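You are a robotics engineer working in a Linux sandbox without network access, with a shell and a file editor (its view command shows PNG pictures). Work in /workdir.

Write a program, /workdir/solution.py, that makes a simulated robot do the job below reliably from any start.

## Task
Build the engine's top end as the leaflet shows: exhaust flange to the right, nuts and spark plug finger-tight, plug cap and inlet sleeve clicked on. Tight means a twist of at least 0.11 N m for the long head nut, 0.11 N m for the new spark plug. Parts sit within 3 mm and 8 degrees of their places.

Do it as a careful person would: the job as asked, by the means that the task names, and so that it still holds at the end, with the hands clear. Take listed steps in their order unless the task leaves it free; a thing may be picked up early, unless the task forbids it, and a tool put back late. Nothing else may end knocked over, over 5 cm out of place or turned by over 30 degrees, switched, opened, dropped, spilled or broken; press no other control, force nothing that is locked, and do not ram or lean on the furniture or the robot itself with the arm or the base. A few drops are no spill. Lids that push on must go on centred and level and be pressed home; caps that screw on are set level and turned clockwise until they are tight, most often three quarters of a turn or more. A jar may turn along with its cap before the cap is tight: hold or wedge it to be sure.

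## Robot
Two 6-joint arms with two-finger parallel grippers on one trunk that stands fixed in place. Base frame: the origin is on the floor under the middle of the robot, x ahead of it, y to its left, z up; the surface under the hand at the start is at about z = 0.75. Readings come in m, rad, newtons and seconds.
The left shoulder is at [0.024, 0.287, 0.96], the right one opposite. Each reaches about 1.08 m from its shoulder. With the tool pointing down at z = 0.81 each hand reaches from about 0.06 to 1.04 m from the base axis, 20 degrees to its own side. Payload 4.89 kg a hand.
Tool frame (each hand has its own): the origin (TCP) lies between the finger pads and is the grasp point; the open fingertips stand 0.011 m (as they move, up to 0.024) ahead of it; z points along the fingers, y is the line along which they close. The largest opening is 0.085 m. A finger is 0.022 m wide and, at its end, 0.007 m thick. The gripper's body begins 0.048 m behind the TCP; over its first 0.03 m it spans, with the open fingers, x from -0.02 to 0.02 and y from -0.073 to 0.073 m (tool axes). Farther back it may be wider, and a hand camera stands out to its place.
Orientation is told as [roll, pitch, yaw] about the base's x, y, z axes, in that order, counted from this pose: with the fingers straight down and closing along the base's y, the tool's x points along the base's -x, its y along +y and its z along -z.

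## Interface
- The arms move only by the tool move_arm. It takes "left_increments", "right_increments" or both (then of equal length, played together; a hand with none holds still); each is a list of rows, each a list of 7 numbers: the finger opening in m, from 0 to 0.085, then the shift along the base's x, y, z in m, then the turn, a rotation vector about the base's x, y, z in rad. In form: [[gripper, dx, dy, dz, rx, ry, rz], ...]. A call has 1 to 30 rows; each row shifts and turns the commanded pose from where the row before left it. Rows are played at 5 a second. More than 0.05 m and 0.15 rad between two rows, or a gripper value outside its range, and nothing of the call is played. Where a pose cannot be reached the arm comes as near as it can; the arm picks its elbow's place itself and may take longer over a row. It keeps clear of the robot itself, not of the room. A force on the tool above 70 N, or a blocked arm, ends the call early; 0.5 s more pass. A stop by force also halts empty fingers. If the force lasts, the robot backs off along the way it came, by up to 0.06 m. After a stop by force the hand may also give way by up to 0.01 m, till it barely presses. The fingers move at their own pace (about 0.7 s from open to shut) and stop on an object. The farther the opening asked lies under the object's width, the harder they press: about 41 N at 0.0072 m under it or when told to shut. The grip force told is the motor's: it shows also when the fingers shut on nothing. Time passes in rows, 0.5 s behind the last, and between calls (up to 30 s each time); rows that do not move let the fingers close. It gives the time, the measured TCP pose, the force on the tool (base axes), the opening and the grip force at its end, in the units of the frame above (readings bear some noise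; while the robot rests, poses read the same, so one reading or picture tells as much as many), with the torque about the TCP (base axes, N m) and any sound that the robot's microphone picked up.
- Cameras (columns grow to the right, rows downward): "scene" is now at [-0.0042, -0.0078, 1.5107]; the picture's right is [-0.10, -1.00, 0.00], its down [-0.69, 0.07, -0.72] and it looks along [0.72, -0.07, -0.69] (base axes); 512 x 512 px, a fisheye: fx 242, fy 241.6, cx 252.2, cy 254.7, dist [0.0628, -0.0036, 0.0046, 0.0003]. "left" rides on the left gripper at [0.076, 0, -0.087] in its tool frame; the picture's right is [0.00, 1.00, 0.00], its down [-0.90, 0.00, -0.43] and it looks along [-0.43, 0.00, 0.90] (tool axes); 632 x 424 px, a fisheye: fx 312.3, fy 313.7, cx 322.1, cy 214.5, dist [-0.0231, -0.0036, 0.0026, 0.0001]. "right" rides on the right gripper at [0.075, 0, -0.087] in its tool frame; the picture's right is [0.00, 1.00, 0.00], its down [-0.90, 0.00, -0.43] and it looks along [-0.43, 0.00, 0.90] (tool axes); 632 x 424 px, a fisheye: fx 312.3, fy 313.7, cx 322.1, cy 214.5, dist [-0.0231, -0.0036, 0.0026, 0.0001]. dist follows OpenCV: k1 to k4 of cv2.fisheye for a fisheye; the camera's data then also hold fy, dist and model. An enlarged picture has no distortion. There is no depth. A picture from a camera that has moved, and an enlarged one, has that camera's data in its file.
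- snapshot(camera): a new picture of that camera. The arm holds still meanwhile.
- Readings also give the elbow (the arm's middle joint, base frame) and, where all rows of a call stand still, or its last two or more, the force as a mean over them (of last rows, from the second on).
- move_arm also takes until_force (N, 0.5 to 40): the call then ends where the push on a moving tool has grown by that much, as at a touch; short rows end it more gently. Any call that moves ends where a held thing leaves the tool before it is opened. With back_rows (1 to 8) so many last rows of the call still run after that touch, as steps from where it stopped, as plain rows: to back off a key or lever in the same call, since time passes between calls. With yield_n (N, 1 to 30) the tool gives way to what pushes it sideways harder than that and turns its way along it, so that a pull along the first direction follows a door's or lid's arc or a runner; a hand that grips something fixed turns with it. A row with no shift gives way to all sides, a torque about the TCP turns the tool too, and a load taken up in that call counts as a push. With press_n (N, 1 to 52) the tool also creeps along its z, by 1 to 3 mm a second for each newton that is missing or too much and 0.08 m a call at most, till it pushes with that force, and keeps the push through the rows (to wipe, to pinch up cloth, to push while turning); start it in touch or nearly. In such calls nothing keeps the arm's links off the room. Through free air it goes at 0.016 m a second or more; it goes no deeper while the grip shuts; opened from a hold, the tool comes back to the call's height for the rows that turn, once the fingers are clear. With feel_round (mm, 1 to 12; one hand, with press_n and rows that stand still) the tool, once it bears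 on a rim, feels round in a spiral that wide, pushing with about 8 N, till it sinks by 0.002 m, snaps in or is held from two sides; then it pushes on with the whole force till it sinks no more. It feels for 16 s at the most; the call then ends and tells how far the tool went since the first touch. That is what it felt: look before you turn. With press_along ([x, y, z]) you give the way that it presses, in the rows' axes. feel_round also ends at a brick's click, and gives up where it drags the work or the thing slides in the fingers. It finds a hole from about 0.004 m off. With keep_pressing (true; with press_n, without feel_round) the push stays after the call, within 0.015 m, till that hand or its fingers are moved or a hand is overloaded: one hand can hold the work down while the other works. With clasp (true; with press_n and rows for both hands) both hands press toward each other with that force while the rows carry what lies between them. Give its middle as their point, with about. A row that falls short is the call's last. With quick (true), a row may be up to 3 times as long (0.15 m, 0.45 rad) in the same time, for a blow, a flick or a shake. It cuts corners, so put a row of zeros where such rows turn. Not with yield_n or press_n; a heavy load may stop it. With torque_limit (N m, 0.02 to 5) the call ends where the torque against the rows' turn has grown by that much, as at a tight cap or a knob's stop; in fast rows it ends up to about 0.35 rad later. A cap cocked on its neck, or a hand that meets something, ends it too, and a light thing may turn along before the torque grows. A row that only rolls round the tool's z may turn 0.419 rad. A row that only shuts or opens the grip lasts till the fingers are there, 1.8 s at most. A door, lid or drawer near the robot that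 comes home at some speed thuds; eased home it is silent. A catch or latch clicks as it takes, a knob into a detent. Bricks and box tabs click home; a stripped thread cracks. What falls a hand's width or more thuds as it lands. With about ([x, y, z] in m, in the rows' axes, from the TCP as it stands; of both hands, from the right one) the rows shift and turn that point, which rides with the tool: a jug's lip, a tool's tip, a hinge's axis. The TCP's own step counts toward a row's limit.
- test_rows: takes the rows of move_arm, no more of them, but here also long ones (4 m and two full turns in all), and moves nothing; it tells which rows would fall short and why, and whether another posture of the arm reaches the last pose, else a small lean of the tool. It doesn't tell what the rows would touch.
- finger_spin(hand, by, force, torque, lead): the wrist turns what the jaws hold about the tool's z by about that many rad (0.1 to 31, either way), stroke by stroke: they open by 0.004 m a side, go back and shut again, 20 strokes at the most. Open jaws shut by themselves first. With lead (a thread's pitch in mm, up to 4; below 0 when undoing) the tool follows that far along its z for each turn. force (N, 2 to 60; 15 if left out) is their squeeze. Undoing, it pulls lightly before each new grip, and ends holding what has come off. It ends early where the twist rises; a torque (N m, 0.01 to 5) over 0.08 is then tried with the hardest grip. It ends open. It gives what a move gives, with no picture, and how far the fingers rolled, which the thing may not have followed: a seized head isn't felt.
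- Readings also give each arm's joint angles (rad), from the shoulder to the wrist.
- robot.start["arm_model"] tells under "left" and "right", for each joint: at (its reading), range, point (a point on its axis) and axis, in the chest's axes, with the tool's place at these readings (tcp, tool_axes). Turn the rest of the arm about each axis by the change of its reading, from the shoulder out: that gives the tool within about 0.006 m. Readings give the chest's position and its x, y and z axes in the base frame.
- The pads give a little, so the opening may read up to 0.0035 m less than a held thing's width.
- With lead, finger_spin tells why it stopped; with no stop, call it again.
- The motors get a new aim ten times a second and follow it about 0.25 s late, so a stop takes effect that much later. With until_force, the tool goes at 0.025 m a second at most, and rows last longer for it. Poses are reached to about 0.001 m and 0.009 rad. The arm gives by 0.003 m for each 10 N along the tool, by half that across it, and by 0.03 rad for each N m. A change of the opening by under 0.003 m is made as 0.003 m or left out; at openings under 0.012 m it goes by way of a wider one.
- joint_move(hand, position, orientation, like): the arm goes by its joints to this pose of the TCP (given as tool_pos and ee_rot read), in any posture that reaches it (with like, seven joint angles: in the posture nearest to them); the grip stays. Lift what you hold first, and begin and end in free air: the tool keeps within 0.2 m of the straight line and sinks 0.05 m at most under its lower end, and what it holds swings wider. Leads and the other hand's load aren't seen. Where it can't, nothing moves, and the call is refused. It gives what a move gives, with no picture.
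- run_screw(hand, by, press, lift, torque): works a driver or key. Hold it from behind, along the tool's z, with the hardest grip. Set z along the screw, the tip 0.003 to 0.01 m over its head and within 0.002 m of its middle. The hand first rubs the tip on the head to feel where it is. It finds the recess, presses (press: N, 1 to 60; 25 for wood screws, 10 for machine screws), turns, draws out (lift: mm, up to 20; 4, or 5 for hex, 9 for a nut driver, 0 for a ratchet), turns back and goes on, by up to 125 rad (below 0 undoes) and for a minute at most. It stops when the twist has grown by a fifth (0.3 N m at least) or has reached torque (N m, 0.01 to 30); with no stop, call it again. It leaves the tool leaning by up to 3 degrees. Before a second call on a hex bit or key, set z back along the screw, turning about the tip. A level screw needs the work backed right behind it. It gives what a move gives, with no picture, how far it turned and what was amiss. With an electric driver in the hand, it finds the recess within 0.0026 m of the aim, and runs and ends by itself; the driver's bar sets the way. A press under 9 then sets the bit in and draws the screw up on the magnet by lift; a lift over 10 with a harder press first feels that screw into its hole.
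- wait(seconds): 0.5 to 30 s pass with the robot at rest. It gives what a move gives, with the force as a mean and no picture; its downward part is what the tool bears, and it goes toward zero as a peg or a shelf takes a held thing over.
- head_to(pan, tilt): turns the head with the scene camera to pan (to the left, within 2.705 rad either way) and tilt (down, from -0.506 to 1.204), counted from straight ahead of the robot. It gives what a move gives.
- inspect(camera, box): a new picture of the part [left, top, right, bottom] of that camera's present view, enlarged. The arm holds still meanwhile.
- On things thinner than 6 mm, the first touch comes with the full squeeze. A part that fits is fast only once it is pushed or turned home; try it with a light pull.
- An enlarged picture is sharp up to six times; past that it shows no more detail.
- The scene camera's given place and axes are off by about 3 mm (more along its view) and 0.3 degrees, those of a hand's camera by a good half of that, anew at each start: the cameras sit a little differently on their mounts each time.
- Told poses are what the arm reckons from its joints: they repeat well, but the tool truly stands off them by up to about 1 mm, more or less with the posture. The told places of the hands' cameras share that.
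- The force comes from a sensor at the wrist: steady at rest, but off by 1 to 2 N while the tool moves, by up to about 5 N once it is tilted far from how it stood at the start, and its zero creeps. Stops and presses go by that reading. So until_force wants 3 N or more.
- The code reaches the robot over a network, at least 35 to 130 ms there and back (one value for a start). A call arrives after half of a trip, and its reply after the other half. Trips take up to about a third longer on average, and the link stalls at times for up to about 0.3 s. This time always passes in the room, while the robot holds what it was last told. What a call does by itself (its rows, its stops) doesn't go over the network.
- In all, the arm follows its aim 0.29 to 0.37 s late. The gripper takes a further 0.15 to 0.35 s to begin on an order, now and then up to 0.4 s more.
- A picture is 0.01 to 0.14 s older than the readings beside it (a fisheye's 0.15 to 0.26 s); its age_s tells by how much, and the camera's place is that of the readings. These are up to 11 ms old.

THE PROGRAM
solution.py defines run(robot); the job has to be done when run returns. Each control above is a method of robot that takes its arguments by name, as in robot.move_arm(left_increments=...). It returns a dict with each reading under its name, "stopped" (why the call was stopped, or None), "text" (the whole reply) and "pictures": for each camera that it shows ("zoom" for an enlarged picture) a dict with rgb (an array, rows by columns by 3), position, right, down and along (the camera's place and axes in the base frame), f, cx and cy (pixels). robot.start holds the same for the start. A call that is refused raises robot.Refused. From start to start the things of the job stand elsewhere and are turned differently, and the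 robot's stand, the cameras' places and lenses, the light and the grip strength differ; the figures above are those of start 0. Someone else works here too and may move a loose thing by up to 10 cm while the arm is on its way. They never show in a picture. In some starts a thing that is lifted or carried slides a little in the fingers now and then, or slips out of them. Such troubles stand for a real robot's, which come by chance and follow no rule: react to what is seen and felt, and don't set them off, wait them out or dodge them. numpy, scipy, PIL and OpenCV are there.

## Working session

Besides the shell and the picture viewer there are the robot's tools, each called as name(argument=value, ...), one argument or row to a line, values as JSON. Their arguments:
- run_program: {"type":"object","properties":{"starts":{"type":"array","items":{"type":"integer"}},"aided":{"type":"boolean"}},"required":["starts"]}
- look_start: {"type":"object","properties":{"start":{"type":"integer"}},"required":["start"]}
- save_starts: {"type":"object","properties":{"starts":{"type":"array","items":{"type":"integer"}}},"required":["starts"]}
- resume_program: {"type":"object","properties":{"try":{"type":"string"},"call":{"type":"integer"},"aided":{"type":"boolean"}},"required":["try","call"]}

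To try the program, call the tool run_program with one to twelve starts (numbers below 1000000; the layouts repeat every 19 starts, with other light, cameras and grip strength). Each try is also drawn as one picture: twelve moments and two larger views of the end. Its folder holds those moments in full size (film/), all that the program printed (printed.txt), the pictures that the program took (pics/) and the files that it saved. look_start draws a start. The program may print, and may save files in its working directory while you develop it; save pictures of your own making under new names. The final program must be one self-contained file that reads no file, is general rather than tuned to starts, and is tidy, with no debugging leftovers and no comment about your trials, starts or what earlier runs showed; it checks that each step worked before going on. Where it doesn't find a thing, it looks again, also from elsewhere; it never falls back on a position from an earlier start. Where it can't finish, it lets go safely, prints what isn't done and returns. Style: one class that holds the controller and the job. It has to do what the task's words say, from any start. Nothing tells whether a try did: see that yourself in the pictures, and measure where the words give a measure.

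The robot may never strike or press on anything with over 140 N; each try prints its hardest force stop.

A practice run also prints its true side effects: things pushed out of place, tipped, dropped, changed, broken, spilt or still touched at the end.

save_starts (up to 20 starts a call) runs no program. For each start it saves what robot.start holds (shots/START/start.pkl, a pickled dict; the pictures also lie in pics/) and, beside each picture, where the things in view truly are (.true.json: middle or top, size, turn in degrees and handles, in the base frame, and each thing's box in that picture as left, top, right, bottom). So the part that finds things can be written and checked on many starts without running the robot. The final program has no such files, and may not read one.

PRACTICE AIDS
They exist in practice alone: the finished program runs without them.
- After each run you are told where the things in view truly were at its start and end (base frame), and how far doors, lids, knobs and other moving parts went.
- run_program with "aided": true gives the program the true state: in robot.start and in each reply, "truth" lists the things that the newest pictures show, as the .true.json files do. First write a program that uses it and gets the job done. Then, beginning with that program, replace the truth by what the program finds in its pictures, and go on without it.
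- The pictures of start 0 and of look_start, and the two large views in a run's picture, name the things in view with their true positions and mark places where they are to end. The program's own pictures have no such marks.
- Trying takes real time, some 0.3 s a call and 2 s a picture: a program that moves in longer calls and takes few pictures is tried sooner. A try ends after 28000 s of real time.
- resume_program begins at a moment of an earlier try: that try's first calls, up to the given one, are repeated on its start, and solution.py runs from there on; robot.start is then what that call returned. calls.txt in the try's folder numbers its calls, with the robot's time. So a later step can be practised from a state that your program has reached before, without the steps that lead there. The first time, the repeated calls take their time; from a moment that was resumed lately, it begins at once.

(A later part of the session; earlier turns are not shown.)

```bash
cd /workdir && cat > truth.py <<'E'
import json,glob,sys
def truth(s):
    out={}
    for c in ('scene','left','right'):
        for t in json.load(open(f'shots/{s}/pics/000_{c}.true.json'))['things']:
            out[(t['name'],tuple(t['centre']))]=t
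    return sorted(out.values(),key=lambda t:t['name'])
if __name__=='__main__':
    import pickle
    for s in range(19):
        d=pickle.load(open(f'shots/{s}/start.pkl','rb'))
        print('---',s,d['left_tool_pos'],d['right_tool_pos'],d['head pan, tilt'],d['chest position'])
        for t in truth(s): print('  ',t['name'],t['centre'],t['size'],t['yaw'],t['tilt'])
E
python3 truth.py
```

```text
--- 0 [0.539, 0.1538, 1.1236] [0.5966, -0.4029, 1.1389] [-0.096, 0.766] [-0.0, -0.0001, 0.9601]
   copper head gasket [0.682, 0.265, 0.763] [0.09, 0.09, 0.002] -90.0 0
   cylinder barrel [0.687, 0.119, 0.785] [0.118, 0.104, 0.07] -142.0 0
   cylinder head [0.855, 0.105, 0.765] [0.104, 0.104, 0.03] 160.0 0
   green foot gasket [0.805, 0.265, 0.763] [0.09, 0.09, 0.002] -90.0 0
   head washer [0.743, -0.218, 0.763] [0.019, 0.019, 0.002] -90.0 0
   head washer [0.651, -0.218, 0.763] [0.019, 0.019, 0.002] -90.0 0
   head washer [0.697, -0.218, 0.763] [0.019, 0.019, 0.002] -90.0 0
   head washer [0.789, -0.218, 0.763] [0.019, 0.019, 0.002] -90.0 0
   hollow dowel [0.664, -0.312, 0.758] [0.012, 0.012, 0.016] -89.0 0
   hollow dowel [0.685, -0.345, 0.758] [0.012, 0.012, 0.016] 71.0 0
   long head nut [0.622, -0.158, 0.756] [0.015, 0.013, 0.024] 84.0 90
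   long head nut [0.646, -0.271, 0.756] [0.015, 0.013, 0.024] 130.0 90
   long head nut [0.85, -0.34, 0.756] [0.015, 0.013, 0.024] 0.0 90
   long head nut [0.819, -0.275, 0.756] [0.015, 0.013, 0.024] 53.0 90
   new spark plug [0.683, -0.541, 0.76] [0.024, 0.021, 0.066] -117.0 90
   red plug cap [0.788, -0.367, 0.76] [0.02, 0.02, 0.046] -49.0 90
--- 1 [0.5393, 0.1527, 1.0962] [0.6418, -0.3418, 1.0694] [-0.065, 0.759] [0.0001, 0.0, 0.9602]
   copper head gasket [0.682, 0.265, 0.763] [0.09, 0.09, 0.002] -90.0 0
   cylinder barrel [0.673, 0.119, 0.785] [0.118, 0.104, 0.07] -89.0 0
   cylinder head [0.828, 0.123, 0.765] [0.104, 0.104, 0.03] 75.0 0
   green foot gasket [0.801, 0.263, 0.763] [0.09, 0.09, 0.002] -90.0 0
   head washer [0.743, -0.218, 0.763] [0.019, 0.019, 0.002] -90.0 0
   head washer [0.651, -0.218, 0.763] [0.019, 0.019, 0.002] -90.0 0
   head washer [0.697, -0.218, 0.763] [0.019, 0.019, 0.002] -90.0 0
   head washer [0.789, -0.218, 0.763] [0.019, 0.019, 0.002] -90.0 0
   hollow dowel [0.73, -0.28, 0.758] [0.012, 0.012, 0.016] -70.0 0
   hollow dowel [0.634, 0.019, 0.758] [0.012, 0.012, 0.016] -2.0 0
   long head nut [0.659, -0.317, 0.756] [0.015, 0.013, 0.024] -148.0 90
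   long head nut [0.627, -0.143, 0.756] [0.015, 0.013, 0.024] -45.0 90
   long head nut [0.875, -0.275, 0.756] [0.015, 0.013, 0.024] 49.0 90
   long head nut [0.615, -0.264, 0.756] [0.015, 0.013, 0.024] 47.0 90
   new spark plug [0.628, -0.434, 0.76] [0.024, 0.021, 0.066] 174.0 90
   red plug cap [0.785, -0.304, 0.76] [0.02, 0.02, 0.046] -82.0 90
--- 2 [0.5184, 0.2142, 1.1329] [0.5675, -0.3764, 1.1197] [-0.047, 0.761] [0.0001, -0.0001, 0.96]
   copper head gasket [0.682, 0.265, 0.763] [0.09, 0.09, 0.002] -90.0 0
   cylinder barrel [0.685, 0.099, 0.785] [0.118, 0.104, 0.07] -50.0 0
   cylinder head [0.859, 0.142, 0.765] [0.104, 0.104, 0.03] 7.0 0
   green foot gasket [0.805, 0.265, 0.763] [0.09, 0.09, 0.002] -90.0 0
   head washer [0.743, -0.218, 0.763] [0.019, 0.019, 0.002] -90.0 0
   head washer [0.651, -0.218, 0.763] [0.019, 0.019, 0.002] -90.0 0
   head washer [0.697, -0.218, 0.763] [0.019, 0.019, 0.002] -90.0 0
   head washer [0.789, -0.218, 0.763] [0.019, 0.019, 0.002] -90.0 0
   hollow dowel [0.643, -0.517, 0.758] [0.012, 0.012, 0.016] 116.0 0
   hollow dowel [0.72, -0.322, 0.758] [0.012, 0.012, 0.016] 1.0 0
   inlet sleeve [0.776, -0.326, 0.766] [0.037, 0.037, 0.032] 3.0 0
   long head nut [0.677, -0.313, 0.756] [0.015, 0.013, 0.024] -111.0 90
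   long head nut [0.651, -0.268, 0.756] [0.015, 0.013, 0.024] -167.0 90
   long head nut [0.751, -0.257, 0.756] [0.015, 0.013, 0.024] 58.0 90
   new spark plug [0.717, -0.387, 0.76] [0.024, 0.021, 0.066] -171.0 90
   red plug cap [0.831, -0.3, 0.76] [0.02, 0.02, 0.046] -61.0 90
--- 3 [0.5486, 0.1157, 1.0951] [0.4752, -0.2974, 1.1536] [-0.124, 0.752] [-0.0, -0.0001, 0.96]
   copper head gasket [0.682, 0.265, 0.763] [0.09, 0.09, 0.002] -90.0 0
   cylinder barrel [0.686, 0.088, 0.785] [0.118, 0.104, 0.07] -126.0 0
   cylinder head [0.853, 0.102, 0.765] [0.104, 0.104, 0.03] 85.0 0
   green foot gasket [0.805, 0.265, 0.763] [0.09, 0.09, 0.002] -90.0 0
   head washer [0.743, -0.218, 0.763] [0.019, 0.019, 0.002] -90.0 0
   head washer [0.651, -0.218, 0.763] [0.019, 0.019, 0.002] -90.0 0
   head washer [0.697, -0.218, 0.763] [0.019, 0.019, 0.002] -90.0 0
   head washer [0.789, -0.218, 0.763] [0.019, 0.019, 0.002] -90.0 0
   hollow dowel [0.857, -0.552, 0.758] [0.012, 0.012, 0.016] 167.0 0
   inlet sleeve [0.803, -0.492, 0.766] [0.037, 0.037, 0.032] -160.0 0
   long head nut [0.657, -0.17, 0.756] [0.015, 0.013, 0.024] 69.0 90
   long head nut [0.694, -0.26, 0.762] [0.015, 0.013, 0.024] -86.0 0
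   long head nut [0.887, -0.272, 0.756] [0.015, 0.013, 0.024] -53.0 90
   long head nut [0.825, -0.266, 0.756] [0.015, 0.013, 0.024] 132.0 90
   new spark plug [0.66, -0.41, 0.789] [0.024, 0.021, 0.066] -90.0 0
   red plug cap [0.898, -0.329, 0.76] [0.02, 0.02, 0.046] 120.0 90
--- 4 [0.5455, 0.1295, 1.1415] [0.607, -0.4769, 1.1203] [-0.295, 0.929] [0.0, 0.0, 0.9598]
   copper head gasket [0.683, 0.214, 0.763] [0.09, 0.09, 0.002] -89.0 0
   cylinder barrel [0.697, 0.062, 0.785] [0.118, 0.104, 0.07] -75.0 0
   cylinder head [0.84, 0.075, 0.765] [0.104, 0.104, 0.03] 1.0 0
   green foot gasket [0.805, 0.215, 0.763] [0.09, 0.09, 0.002] -90.0 0
   head washer [0.743, -0.268, 0.763] [0.019, 0.019, 0.002] -90.0 0
   head washer [0.651, -0.268, 0.763] [0.019, 0.019, 0.002] -90.0 0
   head washer [0.693, -0.268, 0.763] [0.019, 0.019, 0.002] -92.0 0
   head washer [0.789, -0.268, 0.763] [0.019, 0.019, 0.002] -90.0 0
   hollow dowel [0.773, -0.449, 0.758] [0.012, 0.012, 0.016] -127.0 0
   hollow dowel [0.841, -0.271, 0.758] [0.012, 0.012, 0.016] 63.0 0
   long head nut [0.66, -0.374, 0.756] [0.015, 0.013, 0.024] -165.0 90
   long head nut [0.722, -0.333, 0.762] [0.015, 0.013, 0.024] -82.0 0
   long head nut [0.842, -0.315, 0.756] [0.015, 0.013, 0.024] -44.0 90
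   long head nut [0.79, -0.363, 0.756] [0.015, 0.013, 0.024] -98.0 90
   new spark plug [0.711, -0.436, 0.76] [0.024, 0.021, 0.066] -88.0 95
   red plug cap [0.885, -0.395, 0.76] [0.02, 0.02, 0.046] -5.0 90
--- 5 [0.5416, 0.1469, 1.1369] [0.5975, -0.3694, 1.0843] [-0.133, 0.752] [0.0002, 0.0, 0.96]
   copper head gasket [0.682, 0.215, 0.763] [0.09, 0.09, 0.002] -90.0 0
   cylinder barrel [0.69, 0.047, 0.785] [0.118, 0.104, 0.07] -94.0 0
   cylinder head [0.839, 0.05, 0.765] [0.104, 0.104, 0.03] -19.0 0
   green foot gasket [0.805, 0.215, 0.763] [0.09, 0.09, 0.002] -90.0 0
   head washer [0.743, -0.268, 0.763] [0.019, 0.019, 0.002] -90.0 0
   head washer [0.651, -0.268, 0.763] [0.019, 0.019, 0.002] -90.0 0
   head washer [0.697, -0.268, 0.763] [0.019, 0.019, 0.002] -90.0 0
   head washer [0.789, -0.268, 0.763] [0.019, 0.019, 0.002] -90.0 0
   hollow dowel [0.857, -0.312, 0.758] [0.012, 0.012, 0.016] -47.0 0
   hollow dowel [0.655, -0.514, 0.758] [0.012, 0.012, 0.016] 158.0 0
   long head nut [0.635, -0.188, 0.756] [0.015, 0.013, 0.024] -81.0 90
   long head nut [0.838, -0.402, 0.756] [0.015, 0.013, 0.024] 163.0 90
   long head nut [0.888, -0.209, 0.756] [0.015, 0.013, 0.024] -26.0 90
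   long head nut [0.753, -0.362, 0.756] [0.015, 0.013, 0.024] -139.0 90
   new spark plug [0.629, -0.438, 0.76] [0.024, 0.021, 0.066] 136.0 90
   red plug cap [0.693, -0.332, 0.76] [0.02, 0.02, 0.046] -167.0 90
--- 6 [0.5207, 0.2076, 1.1039] [0.4688, -0.3071, 1.1389] [-0.206, 0.805] [0.0001, 0.0, 0.9599]
   copper head gasket [0.685, 0.265, 0.763] [0.09, 0.09, 0.002] -92.0 0
   cylinder barrel [0.677, 0.128, 0.785] [0.118, 0.104, 0.07] -111.0 0
   cylinder head [0.855, 0.087, 0.765] [0.104, 0.104, 0.03] -27.0 0
   green foot gasket [0.805, 0.265, 0.763] [0.09, 0.09, 0.002] -90.0 0
   head washer [0.743, -0.218, 0.763] [0.019, 0.019, 0.002] -90.0 0
   head washer [0.651, -0.218, 0.763] [0.019, 0.019, 0.002] -90.0 0
   head washer [0.697, -0.218, 0.763] [0.019, 0.019, 0.002] -90.0 0
   head washer [0.789, -0.218, 0.763] [0.019, 0.019, 0.002] -90.0 0
   hollow dowel [0.809, -0.435, 0.758] [0.012, 0.012, 0.016] 126.0 0
   inlet sleeve [0.923, -0.4, 0.766] [0.037, 0.037, 0.032] 138.0 0
   long head nut [0.631, -0.338, 0.756] [0.015, 0.013, 0.024] -24.0 90
   long head nut [0.787, -0.385, 0.756] [0.015, 0.013, 0.024] -91.0 90
   long head nut [0.91, -0.182, 0.756] [0.015, 0.013, 0.024] -122.0 90
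   long head nut [0.706, -0.288, 0.756] [0.015, 0.013, 0.024] -100.0 90
   new spark plug [0.709, -0.447, 0.76] [0.024, 0.021, 0.066] -80.0 90
   red plug cap [0.864, -0.287, 0.76] [0.02, 0.02, 0.046] 104.0 90
--- 7 [0.4687, 0.0741, 1.1507] [0.6088, -0.4507, 1.0836] [-0.171, 0.745] [-0.0, 0.0001, 0.96]
   copper head gasket [0.732, 0.215, 0.763] [0.09, 0.09, 0.002] -90.0 0
   cylinder barrel [0.739, 0.031, 0.785] [0.118, 0.104, 0.07] -81.0 0
   cylinder head [0.89, 0.055, 0.765] [0.104, 0.104, 0.03] 27.0 0
   green foot gasket [0.855, 0.215, 0.763] [0.09, 0.09, 0.002] -90.0 0
   head washer [0.793, -0.268, 0.763] [0.019, 0.019, 0.002] -90.0 0
   head washer [0.701, -0.268, 0.763] [0.019, 0.019, 0.002] -90.0 0
   head washer [0.747, -0.268, 0.763] [0.019, 0.019, 0.002] -90.0 0
   hollow dowel [0.667, -0.318, 0.758] [0.012, 0.012, 0.016] -25.0 0
   inlet sleeve [0.8, -0.485, 0.766] [0.037, 0.037, 0.032] 168.0 0
   long head nut [0.726, -0.359, 0.756] [0.015, 0.013, 0.024] 1.0 90
   long head nut [0.773, -0.315, 0.756] [0.015, 0.013, 0.024] -67.0 90
   long head nut [0.923, -0.327, 0.756] [0.015, 0.013, 0.024] 163.0 90
   long head nut [0.88, -0.364, 0.756] [0.015, 0.013, 0.024] -130.0 90
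   new spark plug [0.741, -0.451, 0.759] [0.024, 0.021, 0.066] -169.0 99
   red plug cap [0.939, -0.383, 0.76] [0.02, 0.02, 0.046] -57.0 90
--- 8 [0.5512, 0.1011, 1.1157] [0.634, -0.3605, 1.0639] [-0.157, 0.82] [-0.0002, 0.0, 0.96]
   copper head gasket [0.682, 0.265, 0.763] [0.09, 0.09, 0.002] -90.0 0
   cylinder barrel [0.688, 0.127, 0.785] [0.118, 0.104, 0.07] -94.0 0
   cylinder head [0.835, 0.134, 0.765] [0.104, 0.104, 0.03] -18.0 0
   green foot gasket [0.805, 0.265, 0.763] [0.09, 0.09, 0.002] -90.0 0
   head washer [0.743, -0.218, 0.763] [0.019, 0.019, 0.002] -90.0 0
   head washer [0.651, -0.218, 0.763] [0.019, 0.019, 0.002] -90.0 0
   head washer [0.697, -0.218, 0.763] [0.019, 0.019, 0.002] -90.0 0
   head washer [0.789, -0.218, 0.763] [0.019, 0.019, 0.002] -90.0 0
   hollow dowel [0.856, -0.213, 0.758] [0.012, 0.012, 0.016] 58.0 0
   hollow dowel [0.733, -0.427, 0.758] [0.012, 0.012, 0.016] 68.0 0
   long head nut [0.656, -0.309, 0.756] [0.015, 0.013, 0.024] 41.0 90
   long head nut [0.736, -0.283, 0.756] [0.015, 0.013, 0.024] 39.0 90
   long head nut [0.895, -0.291, 0.756] [0.015, 0.013, 0.024] -82.0 90
   long head nut [0.828, -0.333, 0.756] [0.015, 0.013, 0.024] 43.0 90
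   new spark plug [0.81, -0.476, 0.76] [0.024, 0.021, 0.066] 151.0 90
   red plug cap [0.88, -0.393, 0.76] [0.02, 0.02, 0.046] -15.0 90
--- 9 [0.6625, 0.3559, 1.0773] [0.5114, -0.2291, 1.0784] [0.318, 0.429] [-0.0001, -0.0, 0.9599]
   copper head gasket [0.682, 0.365, 0.763] [0.09, 0.09, 0.002] -90.0 0
   cylinder barrel [0.666, 0.239, 0.785] [0.118, 0.104, 0.07] -88.0 0
   cylinder head [0.85, 0.226, 0.765] [0.104, 0.104, 0.03] 93.0 0
   green foot gasket [0.805, 0.365, 0.763] [0.09, 0.09, 0.002] -90.0 0
   head washer [0.743, -0.118, 0.763] [0.019, 0.019, 0.002] -90.0 0
   head washer [0.651, -0.118, 0.763] [0.019, 0.019, 0.002] -90.0 0
   head washer [0.697, -0.118, 0.763] [0.019, 0.019, 0.002] -90.0 0
   head washer [0.789, -0.118, 0.763] [0.019, 0.019, 0.002] -90.0 0
   hollow dowel [0.638, -0.396, 0.758] [0.012, 0.012, 0.016] -70.0 0
   hollow dowel [0.916, 0.0, 0.758] [0.012, 0.012, 0.016] 20.0 0
   long head nut [0.754, -0.215, 0.756] [0.015, 0.013, 0.024] -175.0 90
   long head nut [0.816, -0.164, 0.756] [0.015, 0.013, 0.024] -70.0 90
   long head nut [0.885, -0.09, 0.756] [0.015, 0.013, 0.024] -14.0 90
   long head nut [0.718, -0.198, 0.756] [0.015, 0.013, 0.024] 7.0 90
   new spark plug [0.625, -0.283, 0.76] [0.024, 0.021, 0.066] 108.0 90
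   red plug cap [0.821, -0.294, 0.76] [0.02, 0.02, 0.046] 55.0 90
--- 10 [0.5713, 0.165, 1.1316] [0.6779, -0.3523, 1.0722] [-0.168, 0.744] [0.0001, -0.0001, 0.9601]
   copper head gasket [0.732, 0.215, 0.763] [0.09, 0.09, 0.002] -90.0 0
   cylinder barrel [0.706, 0.081, 0.785] [0.118, 0.104, 0.07] 167.0 0
   cylinder head [0.898, 0.039, 0.765] [0.104, 0.104, 0.03] -95.0 0
   green foot gasket [0.855, 0.215, 0.763] [0.09, 0.09, 0.002] -90.0 0
   head washer [0.793, -0.268, 0.763] [0.019, 0.019, 0.002] -90.0 0
   head washer [0.701, -0.268, 0.763] [0.019, 0.019, 0.002] -90.0 0
   head washer [0.747, -0.268, 0.763] [0.019, 0.019, 0.002] -90.0 0
   head washer [0.839, -0.268, 0.763] [0.019, 0.019, 0.002] -90.0 0
   hollow dowel [0.779, -0.549, 0.758] [0.012, 0.012, 0.016] -97.0 0
   inlet sleeve [0.71, -0.412, 0.766] [0.037, 0.037, 0.032] -161.0 0
   long head nut [0.66, -0.193, 0.756] [0.015, 0.013, 0.024] -112.0 90
   long head nut [0.727, -0.227, 0.756] [0.015, 0.013, 0.024] 76.0 90
   long head nut [0.905, -0.261, 0.756] [0.015, 0.013, 0.024] -4.0 90
   long head nut [0.778, -0.329, 0.756] [0.015, 0.013, 0.024] 49.0 90
   new spark plug [0.682, -0.35, 0.76] [0.024, 0.021, 0.066] 87.0 90
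   red plug cap [0.847, -0.352, 0.76] [0.02, 0.02, 0.046] -24.0 90
--- 11 [0.554, 0.0831, 1.0905] [0.5441, -0.3579, 1.085] [-0.11, 0.745] [0.0002, -0.0001, 0.9601]
   copper head gasket [0.681, 0.215, 0.763] [0.09, 0.09, 0.002] -92.0 0
   cylinder barrel [0.722, 0.078, 0.785] [0.118, 0.104, 0.07] 94.0 0
   cylinder head [0.855, 0.08, 0.765] [0.104, 0.104, 0.03] 81.0 0
   green foot gasket [0.805, 0.215, 0.763] [0.09, 0.09, 0.002] -90.0 0
   head washer [0.743, -0.268, 0.763] [0.019, 0.019, 0.002] -90.0 0
   head washer [0.651, -0.268, 0.763] [0.019, 0.019, 0.002] -90.0 0
   head washer [0.697, -0.268, 0.763] [0.019, 0.019, 0.002] -90.0 0
   head washer [0.789, -0.268, 0.763] [0.019, 0.019, 0.002] -90.0 0
   hollow dowel [0.635, -0.223, 0.758] [0.012, 0.012, 0.016] 158.0 0
   hollow dowel [0.847, -0.391, 0.758] [0.012, 0.012, 0.016] -66.0 0
   long head nut [0.659, -0.344, 0.756] [0.015, 0.013, 0.024] 158.0 90
   long head nut [0.801, -0.412, 0.756] [0.015, 0.013, 0.024] -156.0 90
   long head nut [0.884, -0.256, 0.756] [0.015, 0.013, 0.024] -1.0 90
   long head nut [0.739, -0.377, 0.756] [0.015, 0.013, 0.024] -38.0 90
   new spark plug [0.695, -0.568, 0.76] [0.024, 0.021, 0.066] 146.0 90
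   red plug cap [0.885, -0.306, 0.76] [0.02, 0.02, 0.046] 176.0 90
--- 12 [0.596, 0.238, 1.0806] [0.5167, -0.2169, 1.1185] [0.347, 0.438] [-0.0, 0.0, 0.96]
   copper head gasket [0.682, 0.315, 0.763] [0.09, 0.09, 0.002] -90.0 0
   cylinder barrel [0.645, 0.179, 0.785] [0.118, 0.104, 0.07] 81.0 0
   cylinder head [0.791, 0.14, 0.765] [0.104, 0.104, 0.03] -19.0 0
   green foot gasket [0.805, 0.315, 0.763] [0.09, 0.09, 0.002] -90.0 0
   head washer [0.743, -0.168, 0.763] [0.019, 0.019, 0.002] -90.0 0
   head washer [0.651, -0.168, 0.763] [0.019, 0.019, 0.002] -90.0 0
   head washer [0.697, -0.168, 0.763] [0.019, 0.019, 0.002] -90.0 0
   head washer [0.789, -0.168, 0.763] [0.019, 0.019, 0.002] -90.0 0
   hollow dowel [0.625, -0.115, 0.758] [0.012, 0.012, 0.016] 159.0 0
   hollow dowel [0.77, -0.37, 0.758] [0.012, 0.012, 0.016] -30.0 0
   long head nut [0.717, -0.289, 0.756] [0.015, 0.013, 0.024] -99.0 90
   long head nut [0.632, -0.251, 0.756] [0.015, 0.013, 0.024] 115.0 90
   long head nut [0.843, -0.157, 0.756] [0.015, 0.013, 0.024] -116.0 90
   long head nut [0.794, -0.13, 0.756] [0.015, 0.013, 0.024] -19.0 90
   new spark plug [0.823, -0.308, 0.76] [0.024, 0.021, 0.066] -21.0 90
   red plug cap [0.828, -0.236, 0.773] [0.02, 0.02, 0.046] -105.0 0
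--- 13 [0.6914, 0.3561, 1.066] [0.5299, -0.1843, 1.114] [-0.133, 0.887] [-0.0001, 0.0, 0.9598]
   copper head gasket [0.732, 0.365, 0.763] [0.09, 0.09, 0.002] -90.0 0
   cylinder barrel [0.756, 0.227, 0.785] [0.118, 0.104, 0.07] -2.0 0
   cylinder head [0.906, 0.234, 0.765] [0.104, 0.104, 0.03] -72.0 0
   green foot gasket [0.855, 0.365, 0.763] [0.09, 0.09, 0.002] -90.0 0
   head washer [0.793, -0.118, 0.763] [0.019, 0.019, 0.002] -90.0 0
   head washer [0.701, -0.118, 0.763] [0.019, 0.019, 0.002] -90.0 0
   head washer [0.747, -0.118, 0.763] [0.019, 0.019, 0.002] -90.0 0
   head washer [0.837, -0.118, 0.763] [0.019, 0.019, 0.002] -91.0 0
   hollow dowel [0.957, -0.382, 0.758] [0.012, 0.012, 0.016] -119.0 0
   hollow dowel [0.953, -0.16, 0.758] [0.012, 0.012, 0.016] -94.0 0
   long head nut [0.668, -0.235, 0.756] [0.015, 0.013, 0.024] 166.0 90
   long head nut [0.74, -0.239, 0.756] [0.015, 0.013, 0.024] 152.0 90
   long head nut [0.872, -0.191, 0.756] [0.015, 0.013, 0.024] -32.0 90
   long head nut [0.701, -0.183, 0.762] [0.015, 0.013, 0.024] -59.0 0
   new spark plug [0.8, -0.316, 0.76] [0.024, 0.021, 0.066] 117.0 90
   red plug cap [0.812, -0.24, 0.76] [0.02, 0.02, 0.046] -111.0 90
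--- 14 [0.5312, 0.179, 1.0594] [0.4618, -0.3177, 1.1603] [-0.229, 0.815] [-0.0001, 0.0001, 0.9599]
   copper head gasket [0.682, 0.265, 0.763] [0.09, 0.09, 0.002] -90.0 0
   cylinder barrel [0.668, 0.091, 0.785] [0.118, 0.104, 0.07] -122.0 0
   cylinder head [0.826, 0.133, 0.765] [0.104, 0.104, 0.03] -88.0 0
   green foot gasket [0.805, 0.265, 0.763] [0.09, 0.09, 0.002] -90.0 0
   head washer [0.743, -0.218, 0.763] [0.019, 0.019, 0.002] -90.0 0
   head washer [0.651, -0.218, 0.763] [0.019, 0.019, 0.002] -90.0 0
   head washer [0.697, -0.218, 0.763] [0.019, 0.019, 0.002] -90.0 0
   head washer [0.789, -0.218, 0.763] [0.019, 0.019, 0.002] -90.0 0
   hollow dowel [0.747, -0.457, 0.758] [0.012, 0.012, 0.016] -145.0 0
   hollow dowel [0.845, -0.283, 0.758] [0.012, 0.012, 0.016] -95.0 0
   long head nut [0.602, -0.196, 0.756] [0.015, 0.013, 0.024] 49.0 90
   long head nut [0.694, -0.364, 0.756] [0.015, 0.013, 0.024] 172.0 90
   long head nut [0.924, -0.266, 0.756] [0.015, 0.013, 0.024] -74.0 90
   long head nut [0.838, -0.186, 0.756] [0.015, 0.013, 0.024] 74.0 90
   new spark plug [0.652, -0.458, 0.76] [0.024, 0.021, 0.066] 118.0 90
   red plug cap [0.771, -0.328, 0.76] [0.02, 0.02, 0.046] -142.0 90
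--- 15 [0.5312, 0.1803, 1.0819] [0.4941, -0.2648, 1.138] [-0.195, 0.771] [0.0001, 0.0001, 0.96]
   copper head gasket [0.682, 0.265, 0.763] [0.09, 0.09, 0.002] -90.0 0
   cylinder barrel [0.679, 0.092, 0.785] [0.118, 0.104, 0.07] -27.0 0
   cylinder head [0.833, 0.126, 0.765] [0.104, 0.104, 0.03] -98.0 0
   green foot gasket [0.805, 0.265, 0.763] [0.09, 0.09, 0.002] -90.0 0
   head washer [0.743, -0.218, 0.763] [0.019, 0.019, 0.002] -90.0 0
   head washer [0.65, -0.217, 0.763] [0.019, 0.019, 0.002] -89.0 0
   head washer [0.697, -0.218, 0.763] [0.019, 0.019, 0.002] -90.0 0
   head washer [0.789, -0.218, 0.763] [0.019, 0.019, 0.002] -90.0 0
   hollow dowel [0.686, -0.327, 0.758] [0.012, 0.012, 0.016] -107.0 0
   hollow dowel [0.859, -0.196, 0.758] [0.012, 0.012, 0.016] 178.0 0
   long head nut [0.608, -0.366, 0.756] [0.015, 0.013, 0.024] 58.0 90
   long head nut [0.722, -0.278, 0.756] [0.015, 0.013, 0.024] 102.0 90
   long head nut [0.909, -0.292, 0.756] [0.015, 0.013, 0.024] -38.0 90
   long head nut [0.777, -0.35, 0.756] [0.015, 0.013, 0.024] 166.0 90
   new spark plug [0.668, -0.505, 0.76] [0.024, 0.021, 0.066] 174.0 90
   red plug cap [0.723, -0.406, 0.76] [0.02, 0.02, 0.046] 74.0 90
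--- 16 [0.5357, 0.165, 1.1501] [0.5938, -0.3567, 1.1226] [-0.075, 0.796] [-0.0002, -0.0, 0.9602]
   copper head gasket [0.682, 0.265, 0.763] [0.09, 0.09, 0.002] -90.0 0
   cylinder barrel [0.679, 0.116, 0.785] [0.118, 0.104, 0.07] 158.0 0
   cylinder head [0.845, 0.113, 0.765] [0.104, 0.104, 0.03] -45.0 0
   green foot gasket [0.805, 0.265, 0.763] [0.09, 0.09, 0.002] -90.0 0
   head washer [0.743, -0.218, 0.763] [0.019, 0.019, 0.002] -90.0 0
   head washer [0.651, -0.218, 0.763] [0.019, 0.019, 0.002] -90.0 0
   head washer [0.697, -0.218, 0.763] [0.019, 0.019, 0.002] -90.0 0
   head washer [0.789, -0.218, 0.763] [0.019, 0.019, 0.002] -90.0 0
   hollow dowel [0.827, -0.282, 0.758] [0.012, 0.012, 0.016] -125.0 0
   hollow dowel [0.793, -0.335, 0.758] [0.012, 0.012, 0.016] -29.0 0
   inlet sleeve [0.767, -0.385, 0.766] [0.037, 0.037, 0.032] 148.0 0
   long head nut [0.629, -0.274, 0.756] [0.015, 0.013, 0.024] -23.0 90
   long head nut [0.672, -0.306, 0.756] [0.015, 0.013, 0.024] 109.0 90
   long head nut [0.766, -0.181, 0.756] [0.015, 0.013, 0.024] -158.0 90
   new spark plug [0.698, -0.406, 0.76] [0.024, 0.021, 0.066] -14.0 90
   red plug cap [0.88, -0.309, 0.76] [0.02, 0.02, 0.046] 91.0 90
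--- 17 [0.525, 0.1962, 1.1475] [0.5039, -0.2448, 1.108] [-0.159, 0.812] [-0.0002, -0.0001, 0.96]
   copper head gasket [0.682, 0.265, 0.763] [0.09, 0.09, 0.002] -90.0 0
   cylinder barrel [0.67, 0.079, 0.785] [0.118, 0.104, 0.07] -94.0 0
   cylinder head [0.843, 0.126, 0.765] [0.104, 0.104, 0.03] -113.0 0
   green foot gasket [0.805, 0.265, 0.763] [0.09, 0.09, 0.002] -90.0 0
   head washer [0.743, -0.218, 0.763] [0.019, 0.019, 0.002] -90.0 0
   head washer [0.651, -0.218, 0.763] [0.019, 0.019, 0.002] -90.0 0
   head washer [0.697, -0.218, 0.763] [0.019, 0.019, 0.002] -90.0 0
   head washer [0.789, -0.218, 0.763] [0.019, 0.019, 0.002] -90.0 0
   hollow dowel [0.833, -0.376, 0.758] [0.012, 0.012, 0.016] -115.0 0
   inlet sleeve [0.756, -0.518, 0.766] [0.037, 0.037, 0.032] 159.0 0
   long head nut [0.69, -0.326, 0.756] [0.015, 0.013, 0.024] 39.0 90
   long head nut [0.666, -0.275, 0.756] [0.015, 0.013, 0.024] 125.0 90
   long head nut [0.927, -0.274, 0.756] [0.015, 0.013, 0.024] -2.0 90
   long head nut [0.92, -0.169, 0.756] [0.015, 0.013, 0.024] 64.0 90
   new spark plug [0.756, -0.324, 0.76] [0.024, 0.021, 0.066] 149.0 90
   red plug cap [0.889, -0.35, 0.76] [0.02, 0.02, 0.046] 32.0 90
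--- 18 [0.4629, 0.1003, 1.1639] [0.6341, -0.3673, 1.1196] [-0.066, 0.775] [-0.0003, -0.0001, 0.9599]
   copper head gasket [0.682, 0.265, 0.763] [0.09, 0.09, 0.002] -90.0 0
   cylinder barrel [0.646, 0.075, 0.785] [0.118, 0.104, 0.07] 99.0 0
   cylinder head [0.824, 0.124, 0.765] [0.104, 0.104, 0.03] -61.0 0
   green foot gasket [0.805, 0.265, 0.763] [0.09, 0.09, 0.002] -90.0 0
   head washer [0.743, -0.218, 0.763] [0.019, 0.019, 0.002] -90.0 0
   head washer [0.652, -0.218, 0.763] [0.019, 0.019, 0.002] -92.0 0
   head washer [0.697, -0.218, 0.763] [0.019, 0.019, 0.002] -90.0 0
   head washer [0.789, -0.218, 0.763] [0.019, 0.019, 0.002] -90.0 0
   hollow dowel [0.857, -0.419, 0.758] [0.012, 0.012, 0.016] -5.0 0
   inlet sleeve [0.778, -0.326, 0.766] [0.037, 0.037, 0.032] 16.0 0
   long head nut [0.645, -0.274, 0.756] [0.015, 0.013, 0.024] 172.0 90
   long head nut [0.749, -0.268, 0.756] [0.015, 0.013, 0.024] 161.0 90
   long head nut [0.836, -0.324, 0.756] [0.015, 0.013, 0.024] -104.0 90
   long head nut [0.815, -0.175, 0.756] [0.015, 0.013, 0.024] 89.0 90
   new spark plug [0.614, -0.328, 0.76] [0.024, 0.021, 0.066] -64.0 90
   red plug cap [0.904, -0.316, 0.76] [0.02, 0.02, 0.046] -82.0 90
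```

```bash
cd /workdir && python3 -c "
import cv2,numpy as np
ims=[]
for s in range(19):
    im=cv2.imread(f'shots/{s}/pics/000_scene.png')[150:320,110:410]
    im=cv2.resize(im,None,fx=1.6,fy=1.6,interpolation=cv2.INTER_CUBIC)
    cv2.putText(im,str(s),(5,20),0,0.7,(0,0,255),2)
    ims.append(im)
ims.append(ims[0]*0)
cv2.imwrite('/tmp/m.png',np.vstack([np.hstack(ims[i*4:i*4+4]) for i in range(5)]))
"
```

```text
(no output)
```

View /tmp/m.png

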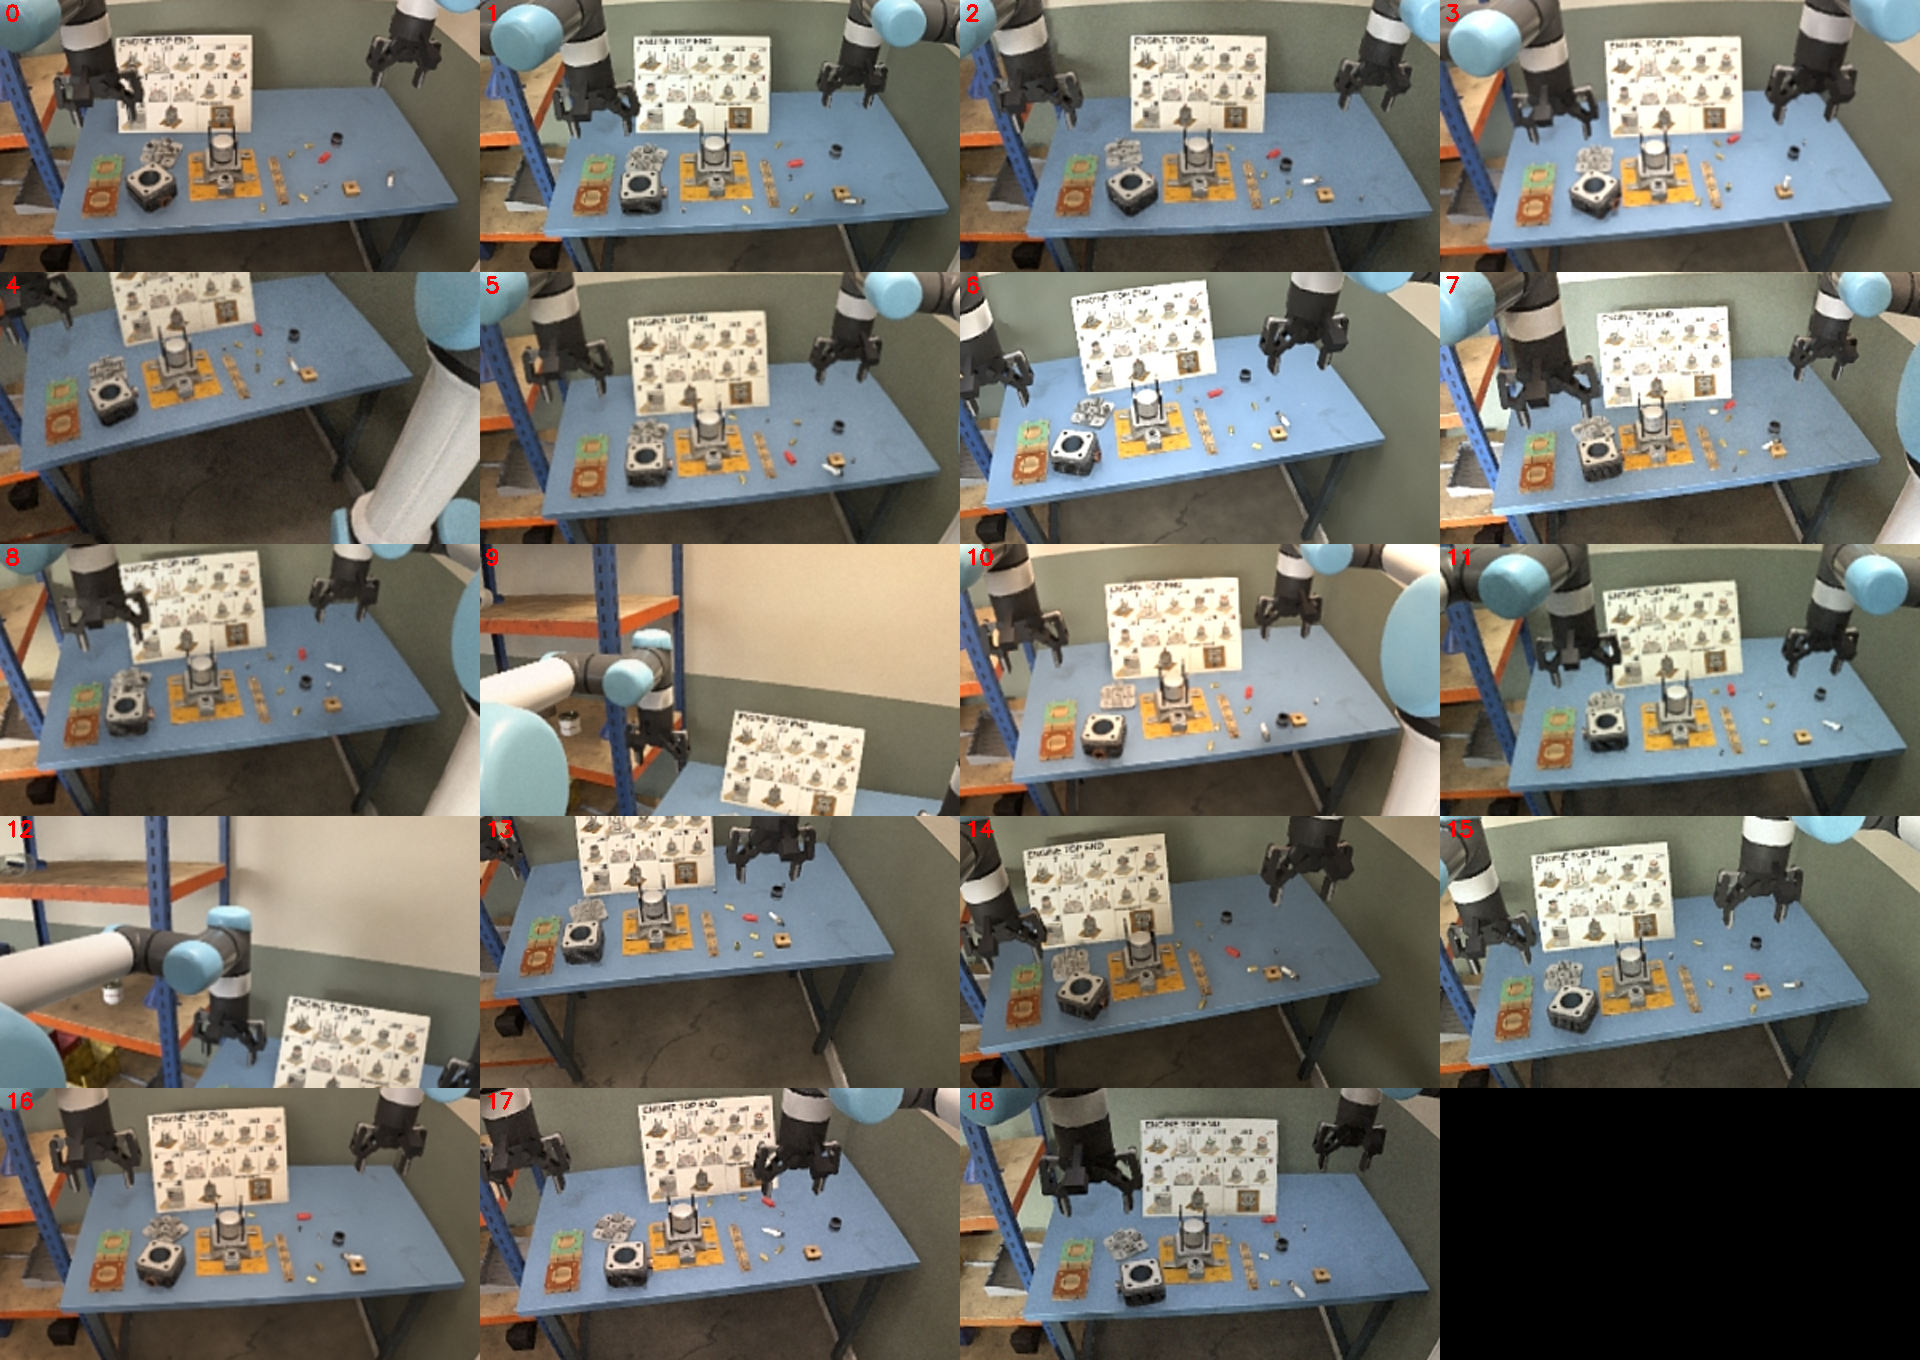

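```bash
cd /workdir && cat > solution.py <<'E'
import numpy as np, cv2, pickle
from scipy.spatial.transform import Rotation as Rot
R0=np.diag([-1.,1.,-1.])
def run(robot):
    st={'r':robot.start}
    def pose(h):
        r=st['r']
        return np.array(r[h+'_tool_pos']), Rot.from_euler('xyz',r[h+'_ee_rot']).as_matrix()@R0
    def move(h,p,R,g=0.085):
        p0,Ra=pose(h)
        d=np.array(p)-p0; rv=Rot.from_matrix(R@Ra.T).as_rotvec()
        n=int(max(1,np.ceil(np.linalg.norm(d)/0.04),np.ceil(np.linalg.norm(rv)/0.12)))
        rows=[[g,*(d/n),*(rv/n)] for _ in range(n)]
        r=robot.move_arm(**{h+'_increments':rows}); st['r']=r
        print(r['text']); print(r.keys(), r['pictures'].keys())
        return r
    def save(name,pic):
        cv2.imwrite(name+'.png',pic['rgb'][:,:,::-1]); pickle.dump(pic,open(name+'.pkl','wb'))
    move('left',[0.5,0.35,1.15],R0)
    r=robot.inspect(camera='scene',box=[180,165,275,240]); print(r['text']); print({k:v for k,v in r['pictures']['zoom'].items() if k!='rgb'}, r['pictures']['zoom']['rgb'].shape)
    save('leaf_scene',r['pictures']['zoom'])
    R=Rot.from_euler('y',-0.75).as_matrix()@R0
    r=move('right',[0.78,-0.03,1.02],R)
    r=robot.snapshot(camera='right'); print(r['text'])
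    save('leaf_r',r['pictures']['right'])
    for i,(x,y) in enumerate([(130,60),(250,60),(370,60),(130,160),(250,160),(370,160)]):
        r=robot.inspect(camera='right',box=[x,y,x+150,y+120])
        save(f'leaf_z{i}',r['pictures']['zoom'])
    print({k:v for k,v in r['pictures']['zoom'].items() if k!='rgb'}, r['pictures']['zoom']['rgb'].shape)
E
```

```text
(no output)
```

run_program(
  starts=[0],
)

```text
start 0: the program ran to its end; ended at 6 s after 10 calls; force stops 0; side effects: none; picture: runs/002_start0/film.png
truly, at the start (base frame, m): green foot gasket middle [0.805, 0.265, 0.763], turned -90.0 degrees; cylinder barrel middle [0.687, 0.119, 0.785], turned -142.0 degrees; copper head gasket middle [0.682, 0.265, 0.763], turned -90.0 degrees; cylinder head middle [0.855, 0.105, 0.765], turned 160.0 degrees; hollow dowel middle [0.664, -0.312, 0.758], turned -89.0 degrees; hollow dowel middle [0.685, -0.345, 0.758], turned 71.0 degrees; head washer middle [0.743, -0.218, 0.763], turned -90.0 degrees; head washer middle [0.651, -0.218, 0.763], turned -90.0 degrees; head washer middle [0.697, -0.218, 0.763], turned -90.0 degrees; head washer middle [0.789, -0.218, 0.763], turned -90.0 degrees; long head nut middle [0.622, -0.158, 0.756], turned 84.0 degrees; long head nut middle [0.646, -0.271, 0.756], turned 130.0 degrees; long head nut middle [0.85, -0.34, 0.756], turned 0.0 degrees; long head nut middle [0.819, -0.275, 0.756], turned 53.0 degrees; new spark plug middle [0.683, -0.541, 0.76], turned -117.0 degrees; red plug cap middle [0.788, -0.367, 0.76], turned -49.0 degrees
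truly, at the end (base frame, m): green foot gasket middle [0.805, 0.265, 0.763], turned -90.0 degrees; cylinder barrel middle [0.687, 0.119, 0.785], turned -142.0 degrees; copper head gasket middle [0.682, 0.265, 0.763], turned -90.0 degrees; cylinder head middle [0.855, 0.105, 0.765], turned 160.0 degrees; hollow dowel middle [0.664, -0.312, 0.758], turned -89.0 degrees; hollow dowel middle [0.685, -0.345, 0.758], turned 71.0 degrees; head washer middle [0.743, -0.218, 0.763], turned -90.0 degrees; head washer middle [0.651, -0.218, 0.763], turned -90.0 degrees; head washer middle [0.697, -0.218, 0.763], turned -90.0 degrees; head washer middle [0.789, -0.218, 0.763], turned -90.0 degrees; long head nut middle [0.622, -0.158, 0.756], turned 84.0 degrees; long head nut middle [0.646, -0.271, 0.756], turned 130.0 degrees; long head nut middle [0.85, -0.34, 0.756], turned 0.0 degrees; long head nut middle [0.819, -0.275, 0.756], turned 53.0 degrees; new spark plug middle [0.683, -0.541, 0.76], turned -117.0 degrees; red plug cap middle [0.788, -0.367, 0.76], turned -49.0 degrees
lbow: [0.0888, -0.4191, 1.3839]
left joints allow a turn about the tool's z of: [2.793, -3.142]
chest position: [-0.0, -0.0001, 0.9601]
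chest axes: [[1.0, 0.0001, 0.0], [-0.0001, 1.0, 0.0], [0.0, 0.0, 1.0]]
head pan, tilt: [-0.096, 0.766]
dict_keys(['stopped', 'text', 'clock', 'left_tool_pos', 'left_ee_rot', 'left_force', 'left_moment', 'left_finger_gap', 'left_finger_force', 'left_joint angles', 'left_elbow', 'right_tool_pos', 'right_ee_rot', 'right_force', 'right_moment', 'right_finger_gap', 'right_finger_force', 'right_joint angles', 'right_elbow', "left joints allow a turn about the tool's z of", 'chest position', 'chest axes', 'head pan, tilt', 'pictures']) dict_keys([])
5.08 times; it has an f, cx and cy of its own
{'position': array([-0.0041, -0.0078,  1.5107]), 'right': array([-0.095 , -0.9955,  0.    ]), 'down': array([-0.69  ,  0.0658, -0.7208]), 'along': array([ 0.7175, -0.0685, -0.6931]), 'f': 1230.0, 'cx': 391.1, 'cy': 537.0, 'age_s': 0.192} (512, 512, 3)
clock: 5.0
left_tool_pos: [0.5002, 0.3497, 1.1498]
left_ee_rot: [0.0, 0.0, 0.0]
left_force: [-0.1, -0.3, 0.0]
left_moment: [0.05, -0.02, -0.01]
left_finger_gap: 0.0852
left_finger_force: 0.0
left_joint angles: [-0.147, -0.159, 0.0, 1.698, 1.541, 1.571, -0.147]
left_elbow: [-0.005, 0.403, 1.3799]
right_tool_pos: [0.7798, -0.0297, 1.0199]
right_ee_rot: [-0.007, -0.743, 0.0]
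right_force: [0.1, 1.4, -1.6]
right_moment: [-0.15, -0.13, -0.14]
right_finger_gap: 0.0852
right_finger_force: 0.1
right_joint angles: [0.415, 0.6, 0.0, 1.438, 2.735, 1.854, 0.314]
right_elbow: [0.277, -0.3172, 1.311]
right joints allow a turn about the tool's z of: [2.618, -3.316]
chest position: [0.0001, -0.0, 0.9601]
chest axes: [[1.0, 0.0001, -0.0001], [-0.0001, 1.0, -0.0001], [0.0001, 0.0001, 1.0]]
head pan, tilt: [-0.096, 0.766]
dict_keys(['stopped', 'text', 'clock', 'left_tool_pos', 'left_ee_rot', 'left_force', 'left_moment', 'left_finger_gap', 'left_finger_force', 'left_joint angles', 'left_elbow', 'right_tool_pos', 'right_ee_rot', 'right_force', 'right_moment', 'right_finger_gap', 'right_finger_force', 'right_joint angles', 'right_elbow', "right joints allow a turn about the tool's z of", 'chest position', 'chest axes', 'head pan, tilt', 'pictures']) dict_keys([])
taken
{'position': array([ 0.665 , -0.0289,  1.0341]), 'right': array([ 0.0028,  1.    , -0.0027]), 'down': array([0.3713, 0.0015, 0.9285]), 'along': array([ 0.9285, -0.0036, -0.3713]), 'f': 1044.8, 'cx': -161.7, 'cy': 293.2, 'age_s': 0.164} (632, 632, 3)
```

```bash
cd /workdir && ls -R runs/002_start0 | head -60; cat runs/002_start0/calls.txt; head -20 runs/002_start0/printed.txt
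```

```text
runs/002_start0:
calls.txt
film
film.png
leaf_r.pkl
leaf_r.png
leaf_scene.pkl
leaf_scene.png
leaf_z0.pkl
leaf_z0.png
leaf_z1.pkl
leaf_z1.png
leaf_z2.pkl
leaf_z2.png
leaf_z3.pkl
leaf_z3.png
leaf_z4.pkl
leaf_z4.png
leaf_z5.pkl
leaf_z5.png
pics
printed.txt
solution.py

runs/002_start0/film:
00_0s.png
01_0s.png
02_0s.png
03_5s.png
04_5s.png
05_5s.png
06_5s.png
07_5s.png
08_5s.png
09_6s.png
10_6s.png
11_6s.png

runs/002_start0/pics:
000_left.json
000_left.png
000_right.json
000_right.png
000_scene.json
000_scene.png
002_zoom.json
002_zoom.png
005_right.json
005_right.png
006_zoom.json
006_zoom.png
007_zoom.json
007_zoom.png
008_zoom.json
008_zoom.png
009_zoom.json
009_zoom.png
010_zoom.json
010_zoom.png
011_zoom.json
1 2.0 s move_arm
2 2.1 s inspect
3 5.0 s move_arm
4 5.1 s snapshot
5 5.3 s inspect
6 5.4 s inspect
7 5.5 s inspect
8 5.6 s inspect
9 5.8 s inspect
10 5.9 s inspect
clock: 2.0
left_tool_pos: [0.4999, 0.3498, 1.1499]
left_ee_rot: [-0.004, -0.001, 0.0]
left_force: [0.2, -0.4, 0.1]
left_moment: [0.07, 0.02, -0.01]
left_finger_gap: 0.0852
left_finger_force: 0.1
left_joint angles: [-0.15, -0.159, 0.0, 1.7, 1.541, 1.567, -0.15]
left_elbow: [-0.0061, 0.4029, 1.3799]
right_tool_pos: [0.5966, -0.4028, 1.139]
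right_ee_rot: [0.0, 0.0, 0.0]
right_force: [0.0, -0.2, 0.2]
right_moment: [0.03, 0.02, 0.01]
right_finger_gap: 0.0852
right_finger_force: 0.2
right_joint angles: [-0.22, 0.066, 0.0, 1.513, 1.578, 1.571, -0.22]
right_elbow: [0.0888, -0.4191, 1.3839]
left joints allow a turn about the tool's z of: [2.793, -3.142]
chest position: [-0.0, -0.0001, 0.9601]
chest axes: [[1.0, 0.0001, 0.0], [-0.0001, 1.0, 0.0], [0.0, 0.0, 1.0]]
```

View /workdir/runs/002_start0/leaf_r.png

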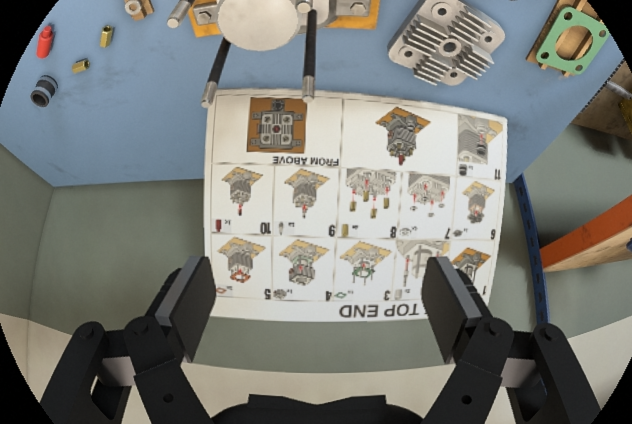

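```bash
cd /workdir/runs/002_start0 && python3 -c "
import cv2,numpy as np
ims=[cv2.imread(f'leaf_z{i}.png')[::-1,::-1] for i in range(6)]
cv2.imwrite('/tmp/m.png',np.vstack([np.hstack(ims[3:][::-1]),np.hstack(ims[:3][::-1])]))
"
```

```text
(no output)
```

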